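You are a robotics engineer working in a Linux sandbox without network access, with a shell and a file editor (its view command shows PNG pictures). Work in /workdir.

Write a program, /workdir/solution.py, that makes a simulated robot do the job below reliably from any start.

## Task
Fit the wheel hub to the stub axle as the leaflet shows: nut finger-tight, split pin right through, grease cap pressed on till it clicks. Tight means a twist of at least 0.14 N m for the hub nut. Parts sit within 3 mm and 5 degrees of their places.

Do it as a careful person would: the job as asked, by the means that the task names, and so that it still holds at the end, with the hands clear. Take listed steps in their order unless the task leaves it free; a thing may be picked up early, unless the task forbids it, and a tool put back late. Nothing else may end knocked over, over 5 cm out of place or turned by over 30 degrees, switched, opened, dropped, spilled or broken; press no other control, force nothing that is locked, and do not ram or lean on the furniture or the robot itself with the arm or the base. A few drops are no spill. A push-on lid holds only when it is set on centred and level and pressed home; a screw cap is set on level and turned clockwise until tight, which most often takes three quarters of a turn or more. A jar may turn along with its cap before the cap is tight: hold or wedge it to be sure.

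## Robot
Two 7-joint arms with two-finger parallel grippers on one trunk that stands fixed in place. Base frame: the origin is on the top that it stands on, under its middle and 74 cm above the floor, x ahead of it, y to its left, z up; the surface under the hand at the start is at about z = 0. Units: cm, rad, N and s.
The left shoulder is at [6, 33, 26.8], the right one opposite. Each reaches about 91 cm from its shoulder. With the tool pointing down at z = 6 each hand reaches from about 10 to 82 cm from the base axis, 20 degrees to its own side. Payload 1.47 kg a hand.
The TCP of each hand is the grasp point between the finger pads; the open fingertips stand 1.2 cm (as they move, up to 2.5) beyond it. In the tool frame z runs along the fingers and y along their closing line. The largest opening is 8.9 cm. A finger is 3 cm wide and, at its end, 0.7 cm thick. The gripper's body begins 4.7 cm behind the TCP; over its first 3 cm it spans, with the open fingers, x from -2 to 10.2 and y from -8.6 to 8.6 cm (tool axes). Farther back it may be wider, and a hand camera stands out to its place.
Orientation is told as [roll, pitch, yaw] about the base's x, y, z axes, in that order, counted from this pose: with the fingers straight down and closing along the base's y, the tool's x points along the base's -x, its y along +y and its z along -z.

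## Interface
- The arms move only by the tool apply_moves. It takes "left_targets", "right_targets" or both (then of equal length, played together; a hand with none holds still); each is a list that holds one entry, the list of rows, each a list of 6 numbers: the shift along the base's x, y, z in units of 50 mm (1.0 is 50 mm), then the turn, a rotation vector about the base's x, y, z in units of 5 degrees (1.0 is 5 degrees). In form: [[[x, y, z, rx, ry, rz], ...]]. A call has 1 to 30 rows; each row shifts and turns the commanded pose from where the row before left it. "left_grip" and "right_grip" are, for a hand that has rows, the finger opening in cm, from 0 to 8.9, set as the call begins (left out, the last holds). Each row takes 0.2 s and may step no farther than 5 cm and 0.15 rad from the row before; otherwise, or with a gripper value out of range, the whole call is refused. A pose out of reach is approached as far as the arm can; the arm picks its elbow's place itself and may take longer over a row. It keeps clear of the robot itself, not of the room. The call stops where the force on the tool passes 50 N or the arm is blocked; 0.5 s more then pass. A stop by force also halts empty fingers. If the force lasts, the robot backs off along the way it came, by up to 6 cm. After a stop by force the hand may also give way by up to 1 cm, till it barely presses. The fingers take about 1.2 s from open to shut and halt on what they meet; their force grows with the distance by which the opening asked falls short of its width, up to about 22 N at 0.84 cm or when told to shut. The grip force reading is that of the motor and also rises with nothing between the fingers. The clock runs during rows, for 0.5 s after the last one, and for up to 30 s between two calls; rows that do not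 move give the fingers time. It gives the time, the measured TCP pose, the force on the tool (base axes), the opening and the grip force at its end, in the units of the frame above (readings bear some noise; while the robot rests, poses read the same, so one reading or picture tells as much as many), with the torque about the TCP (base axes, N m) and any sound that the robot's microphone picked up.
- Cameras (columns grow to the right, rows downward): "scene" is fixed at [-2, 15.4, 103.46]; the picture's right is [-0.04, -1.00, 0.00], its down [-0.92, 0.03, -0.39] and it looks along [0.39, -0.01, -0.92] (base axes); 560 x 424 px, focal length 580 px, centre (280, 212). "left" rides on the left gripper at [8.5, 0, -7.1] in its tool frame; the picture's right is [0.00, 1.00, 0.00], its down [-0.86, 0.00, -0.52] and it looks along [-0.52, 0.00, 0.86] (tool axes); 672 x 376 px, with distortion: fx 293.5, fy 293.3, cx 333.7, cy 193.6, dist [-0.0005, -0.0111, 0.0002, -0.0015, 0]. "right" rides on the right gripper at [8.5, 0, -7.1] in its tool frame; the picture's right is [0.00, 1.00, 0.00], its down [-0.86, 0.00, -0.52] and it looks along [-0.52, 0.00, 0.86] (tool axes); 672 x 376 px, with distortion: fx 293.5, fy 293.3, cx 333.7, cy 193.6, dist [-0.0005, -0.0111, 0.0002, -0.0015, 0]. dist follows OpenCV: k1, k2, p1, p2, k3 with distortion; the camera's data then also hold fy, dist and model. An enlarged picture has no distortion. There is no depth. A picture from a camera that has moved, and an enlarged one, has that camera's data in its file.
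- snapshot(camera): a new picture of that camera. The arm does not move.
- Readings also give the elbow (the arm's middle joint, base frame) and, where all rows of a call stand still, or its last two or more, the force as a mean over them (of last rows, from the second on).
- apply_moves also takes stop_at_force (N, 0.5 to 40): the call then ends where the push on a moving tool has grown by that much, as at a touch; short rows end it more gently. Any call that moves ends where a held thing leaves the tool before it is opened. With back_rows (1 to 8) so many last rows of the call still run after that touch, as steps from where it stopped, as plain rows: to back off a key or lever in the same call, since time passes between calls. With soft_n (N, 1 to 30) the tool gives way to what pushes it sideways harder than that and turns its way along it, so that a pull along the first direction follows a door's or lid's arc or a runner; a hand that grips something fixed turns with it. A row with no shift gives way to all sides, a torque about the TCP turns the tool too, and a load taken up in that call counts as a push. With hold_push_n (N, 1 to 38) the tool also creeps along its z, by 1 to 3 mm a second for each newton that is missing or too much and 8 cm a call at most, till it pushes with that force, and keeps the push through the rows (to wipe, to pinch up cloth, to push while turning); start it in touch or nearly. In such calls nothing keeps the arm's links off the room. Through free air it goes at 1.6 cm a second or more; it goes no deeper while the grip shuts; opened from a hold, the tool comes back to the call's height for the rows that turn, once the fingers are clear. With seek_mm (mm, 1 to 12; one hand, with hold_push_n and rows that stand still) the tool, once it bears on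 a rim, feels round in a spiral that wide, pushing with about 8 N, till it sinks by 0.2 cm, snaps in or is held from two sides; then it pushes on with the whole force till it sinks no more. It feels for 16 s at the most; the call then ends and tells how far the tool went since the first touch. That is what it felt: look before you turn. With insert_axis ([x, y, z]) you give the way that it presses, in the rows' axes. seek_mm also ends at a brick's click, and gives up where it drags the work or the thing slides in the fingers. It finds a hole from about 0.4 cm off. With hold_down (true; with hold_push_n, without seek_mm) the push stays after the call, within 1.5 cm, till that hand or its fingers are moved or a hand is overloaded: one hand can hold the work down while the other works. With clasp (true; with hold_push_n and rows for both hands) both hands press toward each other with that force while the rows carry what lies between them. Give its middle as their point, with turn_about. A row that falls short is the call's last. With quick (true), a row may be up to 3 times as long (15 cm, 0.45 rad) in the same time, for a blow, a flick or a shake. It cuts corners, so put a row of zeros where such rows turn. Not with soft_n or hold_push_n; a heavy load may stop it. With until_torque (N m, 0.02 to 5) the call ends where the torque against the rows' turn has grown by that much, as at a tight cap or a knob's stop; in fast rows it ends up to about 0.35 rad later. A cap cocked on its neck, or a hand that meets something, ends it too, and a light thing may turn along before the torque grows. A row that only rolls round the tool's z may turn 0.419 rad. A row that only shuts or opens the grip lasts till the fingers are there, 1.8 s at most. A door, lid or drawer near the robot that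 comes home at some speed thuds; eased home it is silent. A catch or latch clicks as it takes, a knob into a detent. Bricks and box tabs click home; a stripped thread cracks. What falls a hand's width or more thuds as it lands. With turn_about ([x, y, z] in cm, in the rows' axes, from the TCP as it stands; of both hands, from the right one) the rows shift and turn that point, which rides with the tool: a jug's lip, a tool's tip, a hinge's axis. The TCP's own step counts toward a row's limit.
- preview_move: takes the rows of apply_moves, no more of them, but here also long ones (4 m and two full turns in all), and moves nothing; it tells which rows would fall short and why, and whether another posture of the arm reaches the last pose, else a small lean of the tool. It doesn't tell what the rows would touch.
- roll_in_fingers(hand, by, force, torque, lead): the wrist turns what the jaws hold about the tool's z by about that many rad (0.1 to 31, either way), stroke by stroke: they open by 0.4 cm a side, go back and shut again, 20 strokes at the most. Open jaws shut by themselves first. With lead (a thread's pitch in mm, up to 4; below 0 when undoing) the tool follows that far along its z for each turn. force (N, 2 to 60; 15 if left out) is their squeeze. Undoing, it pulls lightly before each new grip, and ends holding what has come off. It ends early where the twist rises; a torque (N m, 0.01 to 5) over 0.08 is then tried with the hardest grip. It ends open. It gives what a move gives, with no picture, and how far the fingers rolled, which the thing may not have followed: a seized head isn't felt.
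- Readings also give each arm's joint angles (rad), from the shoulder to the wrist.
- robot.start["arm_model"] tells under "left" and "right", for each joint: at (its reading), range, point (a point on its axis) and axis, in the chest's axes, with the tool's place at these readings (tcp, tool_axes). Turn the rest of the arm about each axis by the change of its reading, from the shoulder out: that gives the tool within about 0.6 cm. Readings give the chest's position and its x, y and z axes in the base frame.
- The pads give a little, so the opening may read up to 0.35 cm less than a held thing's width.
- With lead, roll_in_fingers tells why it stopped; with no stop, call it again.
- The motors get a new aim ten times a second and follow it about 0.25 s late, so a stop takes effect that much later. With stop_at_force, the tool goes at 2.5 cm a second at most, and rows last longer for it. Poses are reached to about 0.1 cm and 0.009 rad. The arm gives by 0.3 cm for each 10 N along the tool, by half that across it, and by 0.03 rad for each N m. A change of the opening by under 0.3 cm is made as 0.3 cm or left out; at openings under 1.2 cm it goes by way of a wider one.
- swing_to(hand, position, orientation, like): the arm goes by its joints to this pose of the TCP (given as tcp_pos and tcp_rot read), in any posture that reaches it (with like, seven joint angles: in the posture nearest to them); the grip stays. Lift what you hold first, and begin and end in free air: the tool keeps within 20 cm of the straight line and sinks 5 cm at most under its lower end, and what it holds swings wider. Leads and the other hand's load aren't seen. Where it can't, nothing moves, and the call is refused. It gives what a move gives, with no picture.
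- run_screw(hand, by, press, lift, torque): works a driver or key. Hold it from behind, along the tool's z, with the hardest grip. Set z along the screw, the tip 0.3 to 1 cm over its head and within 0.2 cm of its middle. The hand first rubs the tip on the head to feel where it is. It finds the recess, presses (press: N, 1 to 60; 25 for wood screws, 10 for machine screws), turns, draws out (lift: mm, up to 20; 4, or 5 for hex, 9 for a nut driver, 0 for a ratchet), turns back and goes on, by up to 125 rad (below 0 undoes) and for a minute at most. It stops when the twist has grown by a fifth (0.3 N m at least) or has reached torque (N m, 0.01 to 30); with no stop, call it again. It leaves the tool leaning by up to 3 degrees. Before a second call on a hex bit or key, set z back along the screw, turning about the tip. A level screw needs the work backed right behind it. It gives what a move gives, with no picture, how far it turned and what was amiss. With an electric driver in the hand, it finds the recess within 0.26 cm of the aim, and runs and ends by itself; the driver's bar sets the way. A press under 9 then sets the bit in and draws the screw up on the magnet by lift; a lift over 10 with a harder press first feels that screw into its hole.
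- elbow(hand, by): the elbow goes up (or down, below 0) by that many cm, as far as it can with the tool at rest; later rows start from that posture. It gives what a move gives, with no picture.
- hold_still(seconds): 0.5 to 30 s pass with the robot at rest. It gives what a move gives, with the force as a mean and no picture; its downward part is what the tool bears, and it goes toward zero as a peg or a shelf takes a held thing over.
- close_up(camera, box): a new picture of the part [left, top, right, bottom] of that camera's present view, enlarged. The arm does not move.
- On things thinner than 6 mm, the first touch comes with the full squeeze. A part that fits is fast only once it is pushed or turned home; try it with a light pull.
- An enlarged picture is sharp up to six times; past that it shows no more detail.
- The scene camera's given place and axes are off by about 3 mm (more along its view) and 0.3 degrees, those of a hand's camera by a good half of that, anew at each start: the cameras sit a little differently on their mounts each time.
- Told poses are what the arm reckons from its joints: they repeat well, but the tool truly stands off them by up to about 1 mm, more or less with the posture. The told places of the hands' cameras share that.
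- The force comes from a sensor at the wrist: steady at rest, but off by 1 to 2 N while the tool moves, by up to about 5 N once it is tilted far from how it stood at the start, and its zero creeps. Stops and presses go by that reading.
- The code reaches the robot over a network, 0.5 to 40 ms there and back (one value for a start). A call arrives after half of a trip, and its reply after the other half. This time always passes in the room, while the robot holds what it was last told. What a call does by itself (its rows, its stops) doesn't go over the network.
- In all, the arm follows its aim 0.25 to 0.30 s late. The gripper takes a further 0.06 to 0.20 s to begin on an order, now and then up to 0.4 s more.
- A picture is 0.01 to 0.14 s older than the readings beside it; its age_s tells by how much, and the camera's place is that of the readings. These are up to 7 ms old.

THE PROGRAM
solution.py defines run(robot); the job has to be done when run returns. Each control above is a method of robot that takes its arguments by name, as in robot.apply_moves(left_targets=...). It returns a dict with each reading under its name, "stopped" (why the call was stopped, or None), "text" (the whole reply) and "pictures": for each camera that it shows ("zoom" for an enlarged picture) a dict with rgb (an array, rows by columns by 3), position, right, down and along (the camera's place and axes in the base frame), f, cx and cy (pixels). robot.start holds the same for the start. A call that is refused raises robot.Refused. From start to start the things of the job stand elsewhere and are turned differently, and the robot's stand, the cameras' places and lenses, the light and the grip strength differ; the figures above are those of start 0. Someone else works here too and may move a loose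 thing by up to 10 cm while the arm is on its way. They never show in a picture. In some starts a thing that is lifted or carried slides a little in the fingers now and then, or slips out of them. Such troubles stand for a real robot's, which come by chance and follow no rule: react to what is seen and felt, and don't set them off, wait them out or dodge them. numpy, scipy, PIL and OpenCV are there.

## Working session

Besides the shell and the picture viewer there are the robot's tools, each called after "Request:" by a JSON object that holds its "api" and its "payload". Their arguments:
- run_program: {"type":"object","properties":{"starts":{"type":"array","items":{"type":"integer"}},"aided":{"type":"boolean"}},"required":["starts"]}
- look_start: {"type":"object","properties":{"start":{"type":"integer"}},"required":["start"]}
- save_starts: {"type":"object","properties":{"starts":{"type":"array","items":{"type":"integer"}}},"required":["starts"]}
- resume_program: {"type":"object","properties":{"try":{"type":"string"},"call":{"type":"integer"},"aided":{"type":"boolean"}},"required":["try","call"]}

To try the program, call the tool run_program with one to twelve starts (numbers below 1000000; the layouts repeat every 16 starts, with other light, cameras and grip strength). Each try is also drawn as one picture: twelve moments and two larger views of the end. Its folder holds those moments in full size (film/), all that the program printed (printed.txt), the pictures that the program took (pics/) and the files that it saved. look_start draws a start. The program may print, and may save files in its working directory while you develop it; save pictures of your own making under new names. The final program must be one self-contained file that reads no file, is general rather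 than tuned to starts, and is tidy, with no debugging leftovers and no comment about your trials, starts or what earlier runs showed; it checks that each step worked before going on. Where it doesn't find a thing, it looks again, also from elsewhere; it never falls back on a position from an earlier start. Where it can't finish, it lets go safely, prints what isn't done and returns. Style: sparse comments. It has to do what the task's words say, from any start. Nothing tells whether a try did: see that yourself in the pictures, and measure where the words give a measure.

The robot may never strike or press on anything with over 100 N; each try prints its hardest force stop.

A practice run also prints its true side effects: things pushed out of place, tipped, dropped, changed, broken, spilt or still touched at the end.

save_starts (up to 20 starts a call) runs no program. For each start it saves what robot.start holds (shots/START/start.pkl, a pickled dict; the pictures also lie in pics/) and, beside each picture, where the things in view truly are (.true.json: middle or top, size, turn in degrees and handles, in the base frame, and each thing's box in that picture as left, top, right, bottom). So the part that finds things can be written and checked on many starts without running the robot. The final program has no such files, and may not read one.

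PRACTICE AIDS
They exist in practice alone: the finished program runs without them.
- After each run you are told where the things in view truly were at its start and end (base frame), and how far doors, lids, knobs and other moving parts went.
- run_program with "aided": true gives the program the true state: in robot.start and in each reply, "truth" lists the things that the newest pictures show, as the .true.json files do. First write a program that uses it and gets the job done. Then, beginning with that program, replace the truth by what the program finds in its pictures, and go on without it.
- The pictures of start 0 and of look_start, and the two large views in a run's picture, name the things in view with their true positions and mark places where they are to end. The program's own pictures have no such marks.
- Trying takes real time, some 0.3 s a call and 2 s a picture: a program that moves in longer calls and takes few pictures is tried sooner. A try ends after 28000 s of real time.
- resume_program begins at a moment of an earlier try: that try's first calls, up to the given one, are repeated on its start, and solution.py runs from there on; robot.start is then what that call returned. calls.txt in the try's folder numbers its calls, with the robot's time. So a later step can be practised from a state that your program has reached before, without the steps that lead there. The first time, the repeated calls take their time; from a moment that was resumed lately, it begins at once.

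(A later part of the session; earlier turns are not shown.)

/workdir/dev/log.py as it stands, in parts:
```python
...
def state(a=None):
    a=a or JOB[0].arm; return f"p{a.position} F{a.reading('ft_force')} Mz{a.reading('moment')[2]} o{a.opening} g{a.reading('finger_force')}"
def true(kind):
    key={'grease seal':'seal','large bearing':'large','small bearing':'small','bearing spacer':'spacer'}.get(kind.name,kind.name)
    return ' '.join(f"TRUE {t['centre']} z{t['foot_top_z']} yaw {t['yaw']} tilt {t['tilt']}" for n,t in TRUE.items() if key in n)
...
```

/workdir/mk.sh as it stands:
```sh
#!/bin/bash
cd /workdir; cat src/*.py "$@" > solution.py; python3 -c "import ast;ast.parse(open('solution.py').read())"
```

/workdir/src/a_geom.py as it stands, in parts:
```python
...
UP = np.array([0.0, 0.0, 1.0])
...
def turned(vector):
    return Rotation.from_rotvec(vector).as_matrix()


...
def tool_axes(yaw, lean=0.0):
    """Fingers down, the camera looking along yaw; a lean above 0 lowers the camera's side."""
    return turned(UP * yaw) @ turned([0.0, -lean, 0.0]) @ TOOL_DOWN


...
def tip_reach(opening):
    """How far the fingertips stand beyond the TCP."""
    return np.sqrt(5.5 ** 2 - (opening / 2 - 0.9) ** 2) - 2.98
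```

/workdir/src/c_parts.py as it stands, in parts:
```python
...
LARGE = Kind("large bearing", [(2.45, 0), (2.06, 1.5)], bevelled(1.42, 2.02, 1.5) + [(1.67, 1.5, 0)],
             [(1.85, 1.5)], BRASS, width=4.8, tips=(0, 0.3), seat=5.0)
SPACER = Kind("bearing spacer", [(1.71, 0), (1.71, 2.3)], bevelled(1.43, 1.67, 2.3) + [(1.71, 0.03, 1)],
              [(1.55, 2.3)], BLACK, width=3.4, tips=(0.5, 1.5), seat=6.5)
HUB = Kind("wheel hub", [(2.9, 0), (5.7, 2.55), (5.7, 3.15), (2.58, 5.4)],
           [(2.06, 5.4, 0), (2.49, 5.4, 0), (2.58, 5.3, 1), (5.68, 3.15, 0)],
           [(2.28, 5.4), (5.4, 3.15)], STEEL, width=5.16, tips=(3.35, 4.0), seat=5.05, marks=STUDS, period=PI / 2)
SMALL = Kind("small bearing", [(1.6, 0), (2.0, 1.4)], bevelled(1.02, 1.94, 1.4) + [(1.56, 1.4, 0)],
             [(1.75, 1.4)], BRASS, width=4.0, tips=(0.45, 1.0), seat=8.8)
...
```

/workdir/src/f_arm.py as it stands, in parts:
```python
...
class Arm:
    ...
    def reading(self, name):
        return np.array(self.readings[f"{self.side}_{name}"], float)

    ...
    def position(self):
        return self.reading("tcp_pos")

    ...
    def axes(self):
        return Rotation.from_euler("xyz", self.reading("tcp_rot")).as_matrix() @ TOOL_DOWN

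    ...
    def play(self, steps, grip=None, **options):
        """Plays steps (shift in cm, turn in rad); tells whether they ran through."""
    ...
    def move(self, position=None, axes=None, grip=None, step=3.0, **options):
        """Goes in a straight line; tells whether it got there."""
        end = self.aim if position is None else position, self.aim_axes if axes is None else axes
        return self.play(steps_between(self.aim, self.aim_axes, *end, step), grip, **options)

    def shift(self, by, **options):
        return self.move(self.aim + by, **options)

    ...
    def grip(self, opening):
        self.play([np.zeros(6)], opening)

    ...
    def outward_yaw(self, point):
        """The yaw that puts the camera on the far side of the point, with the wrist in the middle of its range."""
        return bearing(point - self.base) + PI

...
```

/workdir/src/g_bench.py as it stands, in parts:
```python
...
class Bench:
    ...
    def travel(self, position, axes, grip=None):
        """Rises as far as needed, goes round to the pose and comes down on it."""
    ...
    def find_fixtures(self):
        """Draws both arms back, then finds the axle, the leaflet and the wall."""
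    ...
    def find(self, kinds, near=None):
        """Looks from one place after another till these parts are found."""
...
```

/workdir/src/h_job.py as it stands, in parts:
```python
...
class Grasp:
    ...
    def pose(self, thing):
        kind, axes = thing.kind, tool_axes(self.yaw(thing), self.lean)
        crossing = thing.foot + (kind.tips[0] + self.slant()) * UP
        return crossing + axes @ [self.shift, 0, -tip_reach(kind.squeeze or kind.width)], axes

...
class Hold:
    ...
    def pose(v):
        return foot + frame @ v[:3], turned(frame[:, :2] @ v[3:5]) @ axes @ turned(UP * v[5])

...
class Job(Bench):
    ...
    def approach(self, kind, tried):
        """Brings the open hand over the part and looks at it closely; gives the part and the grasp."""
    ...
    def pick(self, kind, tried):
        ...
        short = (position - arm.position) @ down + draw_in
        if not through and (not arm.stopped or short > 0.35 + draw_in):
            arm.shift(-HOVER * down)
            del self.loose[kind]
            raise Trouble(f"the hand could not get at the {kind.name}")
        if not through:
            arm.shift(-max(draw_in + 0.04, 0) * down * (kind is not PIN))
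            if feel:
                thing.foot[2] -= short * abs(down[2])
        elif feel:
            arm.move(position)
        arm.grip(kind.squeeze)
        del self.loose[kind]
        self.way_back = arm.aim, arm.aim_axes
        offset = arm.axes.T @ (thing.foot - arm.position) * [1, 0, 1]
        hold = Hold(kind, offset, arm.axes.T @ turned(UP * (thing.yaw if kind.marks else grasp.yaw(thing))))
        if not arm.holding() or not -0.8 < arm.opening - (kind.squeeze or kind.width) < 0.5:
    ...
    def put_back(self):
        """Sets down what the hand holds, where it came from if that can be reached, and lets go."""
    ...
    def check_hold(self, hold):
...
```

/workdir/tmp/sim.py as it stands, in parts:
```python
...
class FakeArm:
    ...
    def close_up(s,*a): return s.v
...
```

```bash
cd /workdir; head -3 runs/029_start41/calls.txt; tail -2 runs/029_start41/calls.txt; grep -h "measure_hold" runs/029*/log.txt | grep -E "o4\.[3-9]" | grep -E "z\[1[0-9.]*, 1[5-6]" | sed 's/  */ /g' | cut -c1-200 | head -12
cat > dev/x_large.py <<'EOF'


def run(robot):
    job = Job(robot); job.find_fixtures(); job.find([LARGE])
    for back, cmd in ((0.04,0),(-0.08,0),(-0.2,0),(0.04,4.55),(-0.08,4.55),(-0.08,4.3),(-0.35,0)):
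        thing, grasp = job.approach(LARGE, [])
        arm = job.arm; position, axes = grasp.pose(thing); down = axes[:,2]
        draw = tip_reach(4.8)-tip_reach(6.0)
        arm.move(position-0.5*down, axes, step=1.0)
        arm.move(position+0.7*down, step=0.12, stop_at_force=2.5)
        z0=arm.position[2]
        arm.shift((draw+back)*UP); arm.grip(cmd); arm.play([np.zeros(6)]*2)
        out=f'back {back} cmd {cmd} touch {z0} z {arm.position[2]} Fz {arm.reading("ft_force")[2]} o {arm.opening} g {arm.reading("finger_force")}:'
        p=arm.aim.copy(); arm.shift(0.9*UP, step=0.3)
        for _ in range(5):
            arm.play([np.zeros(6)]*5); out+=f' {arm.opening}/{arm.reading("finger_force")}'
        v=arm.close_up(thing.foot+UP,3); out+=true(LARGE)
        print(out)
        arm.move(p+0.2*UP,step=0.2,stop_at_force=3); arm.grip(6.0); arm.shift(7*UP)
EOF
./mk.sh dev/log.py dev/x_large.py
```

```text
1 2.8 s apply_moves
2 5.2 s apply_moves
3 5.2 s snapshot
368 575.5 s apply_moves
369 577.5 s swing_to
 118.2 measure_hold -> <hold [-0.01 0. 2.34] pitch -0.1 yaw -0.1> #82 A0.89[33.98 12.72 13.77]t0 B0.88[33.98 12.73 13.76]t0 o4.79 g27.5 was [-0.01 -0. 2.35] TRUE [33.9, 12.8, 14.5] z[13.7, 15.3] yaw 2
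 149.4 measure_hold -> <hold [0.06 0. 2.57] pitch -0.1 yaw -0.2> #110 A0.40[ 33.56 -18.83 13.95]t0 B0.85[ 33.4 -19. 13.64]t0 o4.65 g23.6 was [-0.02 -0. 2.24] TRUE [33.3, -19.1, 14.3] z[13.5, 15.0] yaw
 152.5 measure_hold -> <hold [-0.17 -0.02 2.67] pitch 0.3 yaw 0.0> #108 A0.56[24.74 23.06 13.72]t0 B0.56[24.71 23.05 13.71]t1 o4.82 g27.5 was [0.04 0. 2.67] TRUE [25.0, 23.0, 14.8] z[14.0, 15.5] yaw 1
 163.6 measure_hold -> <hold [-0.46 -0.01 2.63] pitch 10.8 yaw 0.0> #114 A0.31[25.17 23.01 13.86]t0 B0.53[24.68 23. 13.9 ]t11 o4.82 g27.5 was [-0.17 -0.02 2.67] TRUE [25.1, 23.0, 14.9] z[13.7, 16.2] y
 164.7 measure_hold -> <hold [-0.46 -0.01 2.63] pitch 10.8 yaw 0.0> #116 A0.50[24.93 23.01 13.8 ]t0 B0.53[24.89 23.01 13.76]t1 o4.82 g27.1 was [-0.46 -0.01 2.63] TRUE [25.2, 23.0, 14.9] z[14.1, 15.7] 
 176.3 measure_hold -> <hold [-0.79 -0. 2.55] pitch 23.0 yaw 0.0> #122 A0.33[24.82 23.02 13.82]t0 B0.54[24.61 23.01 13.85]t12 o4.82 g26.8 was [-0.46 -0.01 2.63] TRUE [25.1, 23.0, 14.9] z[13.7, 16.2] y
 177.3 measure_hold -> <hold [-0.79 -0. 2.55] pitch 23.0 yaw 0.0> #124 A0.51[25.01 23.03 13.83]t0 B0.53[24.91 23.04 13.76]t4 o4.82 g26.7 was [-0.79 -0. 2.55] TRUE [25.2, 23.0, 15.0] z[14.2, 15.9] yaw 
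 184.7 measure_hold -> <hold [-0.79 -0. 2.54] pitch 23.0 yaw 0.0> #130 A0.54[25.04 22.88 13.8 ]t0 B0.55[25.18 22.89 13.98]t3 o4.82 g26.9 was [-0.79 -0. 2.55] TRUE [25.3, 22.8, 14.9] z[14.1, 15.8] yaw 
 192.7 measure_hold -> <hold [-0.79 -0. 2.54] pitch 23.0 yaw 0.0> #136 A0.50[25.03 22.73 13.84]t1 B0.53[24.93 22.73 13.77]t5 o4.82 g27.4 was [-0.79 -0. 2.54] TRUE [25.3, 22.7, 15.0] z[14.1, 15.8] yaw 
 200.3 measure_hold -> <hold [-0.79 -0. 2.54] pitch 23.0 yaw 0.0> #142 A0.52[25.13 22.7 13.78]t1 B0.53[25.03 22.71 13.71]t5 o4.82 g25.8 was [-0.79 -0. 2.54] TRUE [25.3, 22.7, 14.9] z[14.0, 15.7] yaw 1
 208.3 measure_hold -> <hold [-0.79 -0. 2.54] pitch 23.0 yaw 0.0> #148 A0.51[25.17 22.86 13.88]t1 B0.51[25.4 22.86 14.15]t5 o4.82 g26.9 was [-0.79 -0. 2.54] TRUE [25.4, 22.8, 15.0] z[14.1, 15.9] yaw 1
 215.7 measure_hold -> <hold [-0.79 -0. 2.54] pitch 23.1 yaw 0.0> #154 A0.52[25.16 22.92 13.83]t1 B0.51[25.16 22.92 13.82]t1 o4.82 g27.0 was [-0.79 -0. 2.54] TRUE [25.4, 22.9, 15.0] z[14.1, 15.8] yaw 
```

Request:
{"api": "run_program", "payload": {"starts": [36,38], "aided": true}}

```text
start 36: the program ran to its end; ended at 237 s after 178 calls; force stops 0; side effects: none; picture: runs/030_start36/film.png
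truly, at the start (base frame, cm): brown grease seal middle [21.5, -21.1, 0.4], turned -90.0 degrees; large taper bearing middle [18.7, -1.3, 0.8], turned -144.0 degrees; black bearing spacer middle [17.5, -10.9, 1.1], turned -33.0 degrees; wheel hub middle [33.2, -4.7, 2.7], turned 96.0 degrees; small taper bearing middle [14.2, 13.0, 0.7], turned 156.0 degrees; thrust washer middle [58.4, -31.8, 1.5], turned -52.0 degrees; slotted nut lock middle [42.3, -43.3, 0.9], turned 137.0 degrees; split pin middle [62.2, -36.7, 1.5], turned -52.0 degrees; orange centring ring middle [74.3, -28.6, 0.5], turned 37.0 degrees; hub nut middle [42.0, -36.3, 0.5], turned -85.0 degrees; grease cap middle [33.7, -28.4, 1.9], turned -53.0 degrees; leaflet middle [58.0, 4.6, 13.3], turned -50.0 degrees; ribbed parts rest middle [60.4, -34.4, 0.7], turned -52.0 degrees
truly, at the end (base frame, cm): brown grease seal middle [21.5, -21.1, 0.4], turned -90.0 degrees; large taper bearing middle [18.4, -1.7, 0.8], turned -148.0 degrees; black bearing spacer middle [17.5, -10.9, 1.1], turned -33.0 degrees; wheel hub middle [33.2, -4.7, 2.7], turned 96.0 degrees; small taper bearing middle [14.2, 13.0, 0.7], turned 156.0 degrees; thrust washer middle [58.4, -31.8, 1.5], turned -52.0 degrees; slotted nut lock middle [42.3, -43.3, 0.9], turned 137.0 degrees; orange centring ring middle [74.3, -28.6, 0.5], turned 37.0 degrees; hub nut middle [42.0, -36.3, 0.5], turned -85.0 degrees; grease cap middle [33.7, -28.4, 1.9], turned -53.0 degrees; leaflet middle [58.0, 4.6, 13.3], turned -50.0 degrees
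back 0.04 cmd 0 touch 2.12 z 2.46 Fz 2.9 o 4.72 g 26.9: 4.36/27.1 4.36/27.1 4.36/27.8 4.36/27.2 4.36/27.1TRUE [18.6, -1.4, 0.8] z[0.0, 1.5] yaw -142.0 tilt 0
back -0.08 cmd 0 touch 2.13 z 2.33 Fz 3.2 o 4.76 g 27.0: 4.36/24.2 4.36/24.6 4.36/24.2 4.36/24.2 4.36/24.3TRUE [18.6, -1.4, 0.8] z[0.0, 1.5] yaw -142.0 tilt 0
back -0.2 cmd 0 touch 2.1 z 2.35 Fz 6.0 o 4.76 g 27.5: 4.44/25.0 4.44/25.2 4.44/25.8 4.44/24.9 4.44/25.5TRUE [18.6, -1.5, 0.8] z[0.0, 1.5] yaw -142.0 tilt 0
back 0.04 cmd 4.55 touch 2.1 z 2.32 Fz 0.4 o 4.76 g 16.6: 4.48/0.1 4.48/0.1 4.48/0.0 4.48/0.1 4.48/0.0TRUE [18.6, -1.6, 0.8] z[0.0, 1.5] yaw -142.0 tilt 0
back -0.08 cmd 4.55 touch 2.11 z 2.34 Fz 2.7 o 4.8 g 18.3: 4.48/0.1 4.48/0.1 4.48/0.1 4.48/0.0 4.48/0.0TRUE [18.5, -1.5, 0.8] z[0.0, 1.5] yaw -147.0 tilt 0
back -0.08 cmd 4.3 touch 2.12 z 2.33 Fz 3.0 o 4.76 g 16.4: 4.4/15.6 4.4/15.4 4.4/15.4 4.4/15.5 4.4/15.3TRUE [18.5, -1.6, 0.8] z[0.0, 1.5] yaw -148.0 tilt 0
back -0.35 cmd 0 touch 2.13 z 2.32 Fz 7.8 o 4.76 g 27.0: 4.52/26.4 4.52/26.7 4.52/26.6 4.52/26.4 4.52/26.2TRUE [18.4, -1.7, 0.8] z[0.0, 1.5] yaw -148.0 tilt 0

start 38: the program ran to its end; ended at 218 s after 165 calls; force stops 0; side effects: none; picture: runs/030_start38/film.png
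truly, at the start (base frame, cm): brown grease seal middle [17.1, -1.2, 0.4], turned 71.0 degrees; large taper bearing middle [44.1, -20.9, 0.8], turned -22.0 degrees; black bearing spacer middle [25.9, -20.8, 1.1], turned 67.0 degrees; wheel hub middle [30.1, -6.7, 2.7], turned -142.0 degrees; small taper bearing middle [37.8, 0.9, 0.7], turned 130.0 degrees; thrust washer middle [64.8, -20.6, 1.5], turned -39.0 degrees; slotted nut lock middle [35.4, -38.2, 0.9], turned 5.0 degrees; split pin middle [69.6, -24.6, 1.5], turned -39.0 degrees; orange centring ring middle [58.0, -26.3, 0.5], turned -162.0 degrees; hub nut middle [36.7, -25.7, 0.5], turned -160.0 degrees; grease cap middle [48.8, -13.5, 1.9], turned -60.0 degrees; leaflet middle [54.7, 10.0, 13.3], turned -50.0 degrees; ribbed parts rest middle [67.4, -22.7, 0.7], turned -39.0 degrees
truly, at the end (base frame, cm): brown grease seal middle [17.1, -1.2, 0.4], turned 71.0 degrees; large taper bearing middle [44.2, -21.0, 0.8], turned -23.0 degrees; black bearing spacer middle [25.9, -20.8, 1.1], turned 67.0 degrees; wheel hub middle [30.1, -6.7, 2.7], turned -142.0 degrees; small taper bearing middle [37.8, 0.9, 0.7], turned 130.0 degrees; thrust washer middle [64.8, -20.6, 1.5], turned -39.0 degrees; slotted nut lock middle [35.4, -38.2, 0.9], turned 5.0 degrees; orange centring ring middle [58.0, -26.3, 0.5], turned -162.0 degrees; hub nut middle [36.7, -25.7, 0.5], turned -160.0 degrees; grease cap middle [48.8, -13.5, 1.9], turned -60.0 degrees; ribbed parts rest middle [67.4, -22.7, 0.7], turned -39.0 degrees; leaflet middle [54.7, 10.0, 13.3], turned -50.0 degrees
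back 0.04 cmd 0 touch 2.1 z 2.34 Fz 0.2 o 4.76 g 26.7: 4.76/26.9 4.76/27.1 4.76/27.8 4.76/26.7 4.76/27.1TRUE [44.2, -20.9, 1.7] z[0.9, 2.4] yaw -22.0 tilt 0
back -0.08 cmd 0 touch 2.12 z 2.33 Fz 2.7 o 4.76 g 27.6: 4.76/26.8 4.76/27.3 4.76/27.0 4.76/27.2 4.76/27.4TRUE [44.2, -20.9, 1.6] z[0.8, 2.3] yaw -22.0 tilt 0
back -0.2 cmd 0 touch 2.12 z 2.33 Fz 3.9 o 4.76 g 27.3: 4.76/28.1 4.76/27.6 4.76/27.6 4.76/27.2 4.76/27.6TRUE [44.2, -20.9, 1.4] z[0.7, 2.2] yaw -22.0 tilt 0
back 0.04 cmd 4.55 touch 2.11 z 2.34 Fz 0.1 o 4.76 g 16.0: 4.76/16.4 4.76/16.5 4.76/16.3 4.76/16.6 4.76/16.6TRUE [44.2, -20.9, 1.6] z[0.9, 2.4] yaw -22.0 tilt 0
back -0.08 cmd 4.55 touch 2.11 z 2.33 Fz 2.7 o 4.76 g 16.3: 4.76/16.5 4.76/16.2 4.76/16.6 4.76/16.7 4.76/16.1TRUE [44.2, -20.9, 1.5] z[0.8, 2.3] yaw -23.0 tilt 0
back -0.08 cmd 4.3 touch 2.12 z 2.32 Fz 2.0 o 4.76 g 18.3: 4.76/18.7 4.76/18.3 4.76/18.6 4.76/19.0 4.76/18.8TRUE [44.2, -21.0, 1.5] z[0.8, 2.3] yaw -23.0 tilt 0
back -0.35 cmd 0 touch 2.11 z 2.32 Fz 8.9 o 4.76 g 27.0: 4.76/27.3 4.76/27.5 4.76/27.9 4.76/27.5 4.76/27.2TRUE [44.2, -21.0, 1.3] z[0.5, 2.0] yaw -23.0 tilt 0
```

```bash
cd /workdir; cat > dev/x_large.py <<'EOF'


def run(robot):
    job = Job(robot); job.find_fixtures(); arm=job.arm
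    job.find([LARGE,HUB])
    job.travel(arm.axle+18*UP,tool_axes(arm.outward_yaw(arm.axle)),4.0)
    arm.move(arm.axle+9.2*UP,step=0.5,stop_at_force=4); 
    for cmd in (2.55,0):
        arm.grip(cmd); out=f'axle cmd {cmd} o {arm.opening} g {arm.reading("finger_force")}:'
        for _ in range(7):
            arm.play([[0,0,0.2,0,0,0]]+[np.zeros(6)]*2); out+=f' {arm.reading("ft_force")[2]}/{arm.position[2]}'; arm.aim=arm.aim
        print(out); arm.grip(4); arm.aim=arm.position; arm.move(arm.axle+9.2*UP,step=0.5,stop_at_force=4)
    arm.shift(10*UP)
    for lean, roll, h in ((0,0,0.05),(0,0,0.6),(0.3,0,0.05),(-0.5,0,0.05),(0,0.12,0.05),(0,0.25,0.05),(0.3,0.12,0.05)):
        thing, grasp = job.approach(LARGE, [])
        arm = job.arm
        axes=tool_axes(grasp.turn,lean)@turned([roll,0,0])
        tip=tip_reach(4.8); sh=np.sign(lean)*1.2
        position=thing.foot+axes@[-sh,0,-tip]+(abs(np.sin(roll))*2.4+0.3*abs(lean))*UP
        arm.move(position+2*UP, axes, step=1.0)
        arm.move(position-1.0*UP, step=0.12, stop_at_force=2.5)
        z0=arm.position[2]
        arm.shift((0.21+h+0.6*abs(roll))*UP); arm.grip(0); arm.play([np.zeros(6)]*2)
        out=f'lean {lean} roll {roll} h {h} touch {z0} z {arm.position[2]} Fz {arm.reading("ft_force")[2]} o {arm.opening} g {arm.reading("finger_force")}:'
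        p=arm.aim.copy()
        for _ in range(4):
            arm.play([[0,0,0.15,0,0,0]]+[np.zeros(6)]*3); out+=f' {arm.opening}/{arm.reading("ft_force")[2]}'
        v=arm.close_up(thing.foot+UP,3); out+=true(LARGE)
        print(out)
        arm.move(p+0.2*UP,step=0.2,stop_at_force=3); arm.grip(6.0); arm.shift(7*UP)
    try:
        hold=job.pick(HUB,[]); print('hub',state()); arm.play([np.zeros(6)]*10); job.check_hold(hold); print(true(HUB)); job.put_back()
    except Trouble as e: print(e)
EOF
sed -i 's/thing.foot\[2\] -= short/thing.foot[2] += short/' src/h_job.py
./mk.sh dev/log.py dev/x_large.py
```

```text
(no output)
```

Request:
{"api": "run_program", "payload": {"starts": [36,38], "aided": true}}

```text
start 36: the program ran to its end; ended at 289 s after 204 calls; force stops 0; side effects: none; picture: runs/031_start36/film.png
truly, at the start (base frame, cm): brown grease seal middle [21.5, -21.1, 0.4], turned -90.0 degrees; large taper bearing middle [18.7, -1.3, 0.8], turned -144.0 degrees; black bearing spacer middle [17.5, -10.9, 1.1], turned -33.0 degrees; wheel hub middle [33.2, -4.7, 2.7], turned 96.0 degrees; small taper bearing middle [14.2, 13.0, 0.7], turned 156.0 degrees; thrust washer middle [58.4, -31.8, 1.5], turned -52.0 degrees; slotted nut lock middle [42.3, -43.3, 0.9], turned 137.0 degrees; split pin middle [62.2, -36.7, 1.5], turned -52.0 degrees; orange centring ring middle [74.3, -28.6, 0.5], turned 37.0 degrees; hub nut middle [42.0, -36.3, 0.5], turned -85.0 degrees; grease cap middle [33.7, -28.4, 1.9], turned -53.0 degrees; leaflet middle [58.0, 4.6, 13.3], turned -50.0 degrees; ribbed parts rest middle [60.4, -34.4, 0.7], turned -52.0 degrees
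truly, at the end (base frame, cm): brown grease seal middle [21.5, -21.1, 0.4], turned -90.0 degrees; large taper bearing middle [16.8, -0.6, 0.8], turned -120.0 degrees; black bearing spacer middle [17.5, -10.9, 1.1], turned -33.0 degrees; wheel hub middle [33.2, -4.7, 2.7], turned 95.0 degrees; small taper bearing middle [14.2, 13.0, 0.7], turned 156.0 degrees; thrust washer middle [58.4, -31.8, 1.5], turned -52.0 degrees; slotted nut lock middle [42.3, -43.3, 0.9], turned 137.0 degrees; orange centring ring middle [74.3, -28.6, 0.5], turned 37.0 degrees; hub nut middle [42.0, -36.3, 0.5], turned -85.0 degrees; grease cap middle [33.7, -28.4, 1.9], turned -53.0 degrees; leaflet middle [58.0, 4.6, 13.3], turned -50.0 degrees; ribbed parts rest middle [60.4, -34.4, 0.7], turned -52.0 degrees
axle cmd 2.55 o 2.68 g 16.5: -5.6/9.15 -10.6/9.16 -15.9/9.16 -20.8/9.16 -16.6/9.29 -23.2/9.44 -23.6/9.54
axle cmd 0 o 2.68 g 28.1: -5.5/10.19 -9.5/10.21 -15.5/10.23 -20.1/10.24 -25.5/10.25 -30.4/10.25 -35.4/10.25
lean 0 roll 0 h 0.05 touch 2.15 z 2.4 Fz 0.2 o 4.72 g 26.9: 4.68/-0.2 4.6/-0.5 4.56/-0.4 4.48/-0.2TRUE [18.7, -1.2, 0.8] z[0.0, 1.5] yaw -142.0 tilt 0
lean 0 roll 0 h 0.6 touch 2.1 z 2.88 Fz 0.6 o 4.52 g 27.3: 4.44/-0.4 4.36/-0.9 4.32/0.2 4.32/-1.0TRUE [18.7, -1.2, 0.9] z[0.1, 1.6] yaw -141.0 tilt 0
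lean 0.3 roll 0 h 0.05 touch 2.45 z 2.72 Fz 1.6 o 4.72 g 27.0: 4.68/0.3 4.56/-0.2 4.52/0.0 4.44/-0.5TRUE [18.8, -1.1, 0.8] z[0.0, 1.5] yaw -138.0 tilt 0
lean -0.5 roll 0 h 0.05 touch 2.59 z 2.9 Fz 3.2 o 4.68 g 27.1: 4.6/1.2 4.52/0.6 4.48/0.6 4.4/-0.4TRUE [18.5, -1.0, 0.8] z[0.0, 1.6] yaw -135.0 tilt 1
lean 0 roll 0.12 h 0.05 touch 2.51 z 2.92 Fz 1.7 o 4.56 g 26.6: 4.56/1.1 4.52/0.5 4.48/-0.2 4.44/-1.0TRUE [18.5, -1.0, 1.0] z[-0.1, 2.1] yaw -135.0 tilt 6
lean 0 roll 0.25 h 0.05 touch 2.88 z 3.9 Fz 0.9 o 0.0 g 23.0: 0.0/-0.1 0.0/0.0 0.0/0.1 0.0/-0.4TRUE [16.8, -0.5, 0.8] z[0.0, 1.5] yaw -119.0 tilt 0
lean 0.3 roll 0.12 h 0.05 touch 2.82 z 3.26 Fz 3.6 o 4.52 g 26.5: 4.48/2.3 4.44/1.2 4.36/0.1 4.28/0.8TRUE [16.8, -0.6, 1.0] z[-0.1, 2.0] yaw -121.0 tilt 5
hub p[33.23 -4.6  12.6 ] F[ 0.5  0.1 -9.3] Mz-0.01 o5.2 g27.1
TRUE [33.2, -4.7, 9.7] z[6.9, 12.4] yaw 96.0 tilt 0

start 38: the program ran to its end; ended at 277 s after 203 calls; force stops 0; side effects: none; picture: runs/031_start38/film.png
truly, at the start (base frame, cm): brown grease seal middle [17.1, -1.2, 0.4], turned 71.0 degrees; large taper bearing middle [44.1, -20.9, 0.8], turned -22.0 degrees; black bearing spacer middle [25.9, -20.8, 1.1], turned 67.0 degrees; wheel hub middle [30.1, -6.7, 2.7], turned -142.0 degrees; small taper bearing middle [37.8, 0.9, 0.7], turned 130.0 degrees; thrust washer middle [64.8, -20.6, 1.5], turned -39.0 degrees; slotted nut lock middle [35.4, -38.2, 0.9], turned 5.0 degrees; split pin middle [69.6, -24.6, 1.5], turned -39.0 degrees; orange centring ring middle [58.0, -26.3, 0.5], turned -162.0 degrees; hub nut middle [36.7, -25.7, 0.5], turned -160.0 degrees; grease cap middle [48.8, -13.5, 1.9], turned -60.0 degrees; leaflet middle [54.7, 10.0, 13.3], turned -50.0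 degrees; ribbed parts rest middle [67.4, -22.7, 0.7], turned -39.0 degrees
truly, at the end (base frame, cm): brown grease seal middle [17.1, -1.2, 0.4], turned 71.0 degrees; large taper bearing middle [45.4, -19.8, 0.8], turned -6.0 degrees; black bearing spacer middle [25.9, -20.8, 1.1], turned 67.0 degrees; wheel hub middle [30.2, -6.6, 2.7], turned -142.0 degrees; small taper bearing middle [37.8, 0.9, 0.7], turned 130.0 degrees; thrust washer middle [64.8, -20.6, 1.5], turned -39.0 degrees; slotted nut lock middle [35.4, -38.2, 0.9], turned 5.0 degrees; orange centring ring middle [58.0, -26.3, 0.5], turned -162.0 degrees; hub nut middle [36.7, -25.7, 0.5], turned -160.0 degrees; grease cap middle [48.8, -13.5, 1.9], turned -60.0 degrees; leaflet middle [54.7, 10.0, 13.3], turned -50.0 degrees; ribbed parts rest middle [67.4, -22.7, 0.7], turned -39.0 degrees
axle cmd 2.55 o 2.68 g 16.4: -5.7/9.2 -10.9/9.21 -16.2/9.21 -21.1/9.21 -24.9/9.26 -25.2/9.34 -26.1/9.45
axle cmd 0 o 2.68 g 27.9: -3.4/10.33 -9.1/10.35 -11.0/10.37 -16.5/10.38 -20.1/10.39 -25.5/10.4 -30.1/10.4
lean 0 roll 0 h 0.05 touch 2.13 z 2.34 Fz -0.1 o 4.76 g 27.3: 4.76/-1.0 4.76/-1.0 4.76/-1.1 4.76/-1.4TRUE [44.2, -21.0, 1.4] z[0.6, 2.1] yaw -22.0 tilt 0
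lean 0 roll 0 h 0.6 touch 2.11 z 2.95 Fz 0.0 o 4.48 g 27.1: 4.48/-1.2 4.48/-1.2 4.48/-1.2 4.48/-1.4TRUE [44.1, -21.0, 1.3] z[0.6, 2.1] yaw -22.0 tilt 0
lean 0.3 roll 0 h 0.05 touch 2.47 z 2.74 Fz -0.3 o 4.72 g 26.9: 4.72/-1.5 4.72/-1.3 4.72/-1.5 4.72/-1.3TRUE [44.0, -21.0, 1.3] z[0.6, 2.1] yaw -22.0 tilt 0
lean -0.5 roll 0 h 0.05 touch 4.31 z 4.55 Fz -0.4 o 0.0 g 23.1: 0.0/-0.2 0.0/-0.4 0.0/-0.1 0.0/-0.3TRUE [44.0, -21.0, 0.8] z[0.0, 1.5] yaw -22.0 tilt 0
lean 0 roll 0.12 h 0.05 touch 2.51 z 2.91 Fz 2.3 o 4.52 g 26.8: 4.52/1.0 4.48/-0.1 4.44/-0.6 4.4/-1.7TRUE [43.9, -21.1, 1.1] z[0.0, 2.2] yaw -22.0 tilt 6
lean 0 roll 0.25 h 0.05 touch 2.9 z 3.87 Fz 11.1 o 0.0 g 17.2: 0.0/8.7 0.0/6.0 0.0/1.6 0.0/-0.4TRUE [45.5, -19.9, 0.8] z[0.0, 1.5] yaw -4.0 tilt 0
lean 0.3 roll 0.12 h 0.05 touch 2.94 z 3.33 Fz 2.3 o 4.52 g 27.5: 4.44/1.3 4.4/1.3 4.4/-0.6 4.36/-0.6TRUE [45.4, -19.8, 1.0] z[-0.1, 2.1] yaw -6.0 tilt 6
hub p[29.98 -6.67 12.65] F[-0.3 -0.1 -9.3] Mz0.01 o5.2 g27.6
TRUE [30.1, -6.7, 9.7] z[7.0, 12.4] yaw -142.0 tilt 0
```

```bash
cd /workdir; cat > dev/x_large.py <<'EOF'


def run(robot):
    job = Job(robot); job.find_fixtures(); arm=job.arm
    job.find([LARGE,HUB,SMALL,SPACER])
    for kind,h in ((SMALL,1.0),(SPACER,1.3),(HUB,4.3)):
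        thing, grasp = job.approach(kind, []); arm=job.arm
        position, axes = grasp.pose(thing); position[2]+=h-kind.tips[0]
        arm.move(position,axes,step=0.5,stop_at_force=4); arm.grip(kind.width-0.15); arm.play([np.zeros(6)]*2)
        out=f'{kind.name} o {arm.opening} g {arm.reading("finger_force")}:'
        for _ in range(6):
            arm.play([[0,0,-0.15,0,0,0]]+[np.zeros(6)]*2); out+=f' {arm.reading("ft_force")[2]}/{arm.position[2]}'
        print(out); arm.aim=arm.position; arm.move(arm.aim+0.1*UP); arm.grip(kind.width+1.2); arm.shift(7*UP)
    for lean, cross in ((-0.8,1.0),(-0.8,0.0),(-0.95,0.7)):
        thing, grasp = job.approach(LARGE, [])
        arm = job.arm
        yaw=arm.outward_yaw(thing.foot)+0.5
        axes=tool_axes(yaw,lean); tip=tip_reach(4.8)
        low=min((np.array([s,0,tip]) for s in (1.5,-1.5)),key=lambda p:(axes@p)[2])
        back=-axes[:,2]*[1,1,0]; back/=np.linalg.norm(back)
        position=thing.foot-axes@low-back*cross*np.tan(-lean)
        job.travel(position+7*UP,axes,6.0)
        arm.move(position+1*UP, axes, step=1.0,stop_at_force=4)
        arm.move(position-1.0*UP, step=0.12, stop_at_force=2.5)
        z0=arm.position[2]
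        arm.shift((0.21*np.cos(lean)+0.02)*UP); arm.grip(0); arm.play([np.zeros(6)]*2)
        out=f'lean {lean} cross {cross} planned {position[2]:.2f} touch {z0} z {arm.position[2]} Fz {arm.reading("ft_force")[2]} o {arm.opening} g {arm.reading("finger_force")}:'
        p=arm.aim.copy(); v=arm.close_up(thing.foot+UP,3)
        for _ in range(4):
            arm.play([[0,0,0.15,0,0,0]]+[np.zeros(6)]*3); out+=f' {arm.opening}/{arm.reading("ft_force")[2]}'
        v=arm.close_up(thing.foot+UP,3); out+=true(LARGE)
        print(out)
        arm.move(p+0.2*UP,step=0.2,stop_at_force=3); arm.grip(6.0); arm.shift(7*UP)
EOF
./mk.sh dev/log.py dev/x_large.py
```

```text
(no output)
```

Request:
{"api": "run_program", "payload": {"starts": [36], "aided": true}}

```text
start 36: the program crashed; ended at 76 s after 55 calls; force stops 0; side effects: none; picture: runs/032_start36/film.png
truly, at the start (base frame, cm): brown grease seal middle [21.5, -21.1, 0.4], turned -90.0 degrees; large taper bearing middle [18.7, -1.3, 0.8], turned -144.0 degrees; black bearing spacer middle [17.5, -10.9, 1.1], turned -33.0 degrees; wheel hub middle [33.2, -4.7, 2.7], turned 96.0 degrees; small taper bearing middle [14.2, 13.0, 0.7], turned 156.0 degrees; thrust washer middle [58.4, -31.8, 1.5], turned -52.0 degrees; slotted nut lock middle [42.3, -43.3, 0.9], turned 137.0 degrees; split pin middle [62.2, -36.7, 1.5], turned -52.0 degrees; orange centring ring middle [74.3, -28.6, 0.5], turned 37.0 degrees; hub nut middle [42.0, -36.3, 0.5], turned -85.0 degrees; grease cap middle [33.7, -28.4, 1.9], turned -53.0 degrees; leaflet middle [58.0, 4.6, 13.3], turned -50.0 degrees; ribbed parts rest middle [60.4, -34.4, 0.7], turned -52.0 degrees
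truly, at the end (base frame, cm): brown grease seal middle [21.5, -21.1, 0.4], turned -90.0 degrees; large taper bearing middle [18.7, -1.3, 0.8], turned -144.0 degrees; black bearing spacer middle [17.5, -10.9, 1.1], turned -33.0 degrees; wheel hub middle [33.2, -4.7, 2.7], turned 96.0 degrees; small taper bearing middle [14.2, 13.0, 0.7], turned 156.0 degrees; thrust washer middle [58.4, -31.8, 1.5], turned -52.0 degrees; slotted nut lock middle [42.3, -43.3, 0.9], turned 137.0 degrees; orange centring ring middle [74.3, -28.6, 0.5], turned 37.0 degrees; hub nut middle [42.0, -36.3, 0.5], turned -85.0 degrees; grease cap middle [33.7, -28.4, 1.9], turned -53.0 degrees; leaflet middle [58.0, 4.6, 13.3], turned -50.0 degrees
TROUBLE 75.9 the right arm was held up on its way
Traceback (most recent call last):
  File "solution.py", line 1575, in run
    thing, grasp = job.approach(kind, []); arm=job.arm
                   ~~~~~~~~~~~~^^^^^^^^^^
  File "solution.py", line 1520, in g
    try: r=f(*a,**k)
           ~^^^^^^^^
  File "solution.py", line 1218, in approach
    self.travel(position - HOVER * axes[:, 2], axes, open_for(kind))
    ~~~~~~~~~~~^^^^^^^^^^^^^^^^^^^^^^^^^^^^^^^^^^^^^^^^^^^^^^^^^^^^^
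  File "solution.py", line 1520, in g
    try: r=f(*a,**k)
           ~^^^^^^^^
  File "solution.py", line 907, in travel
    raise Trouble(f"the {arm.side} arm was held up on its way")
<run_path>.Trouble: the right arm was held up on its way
```

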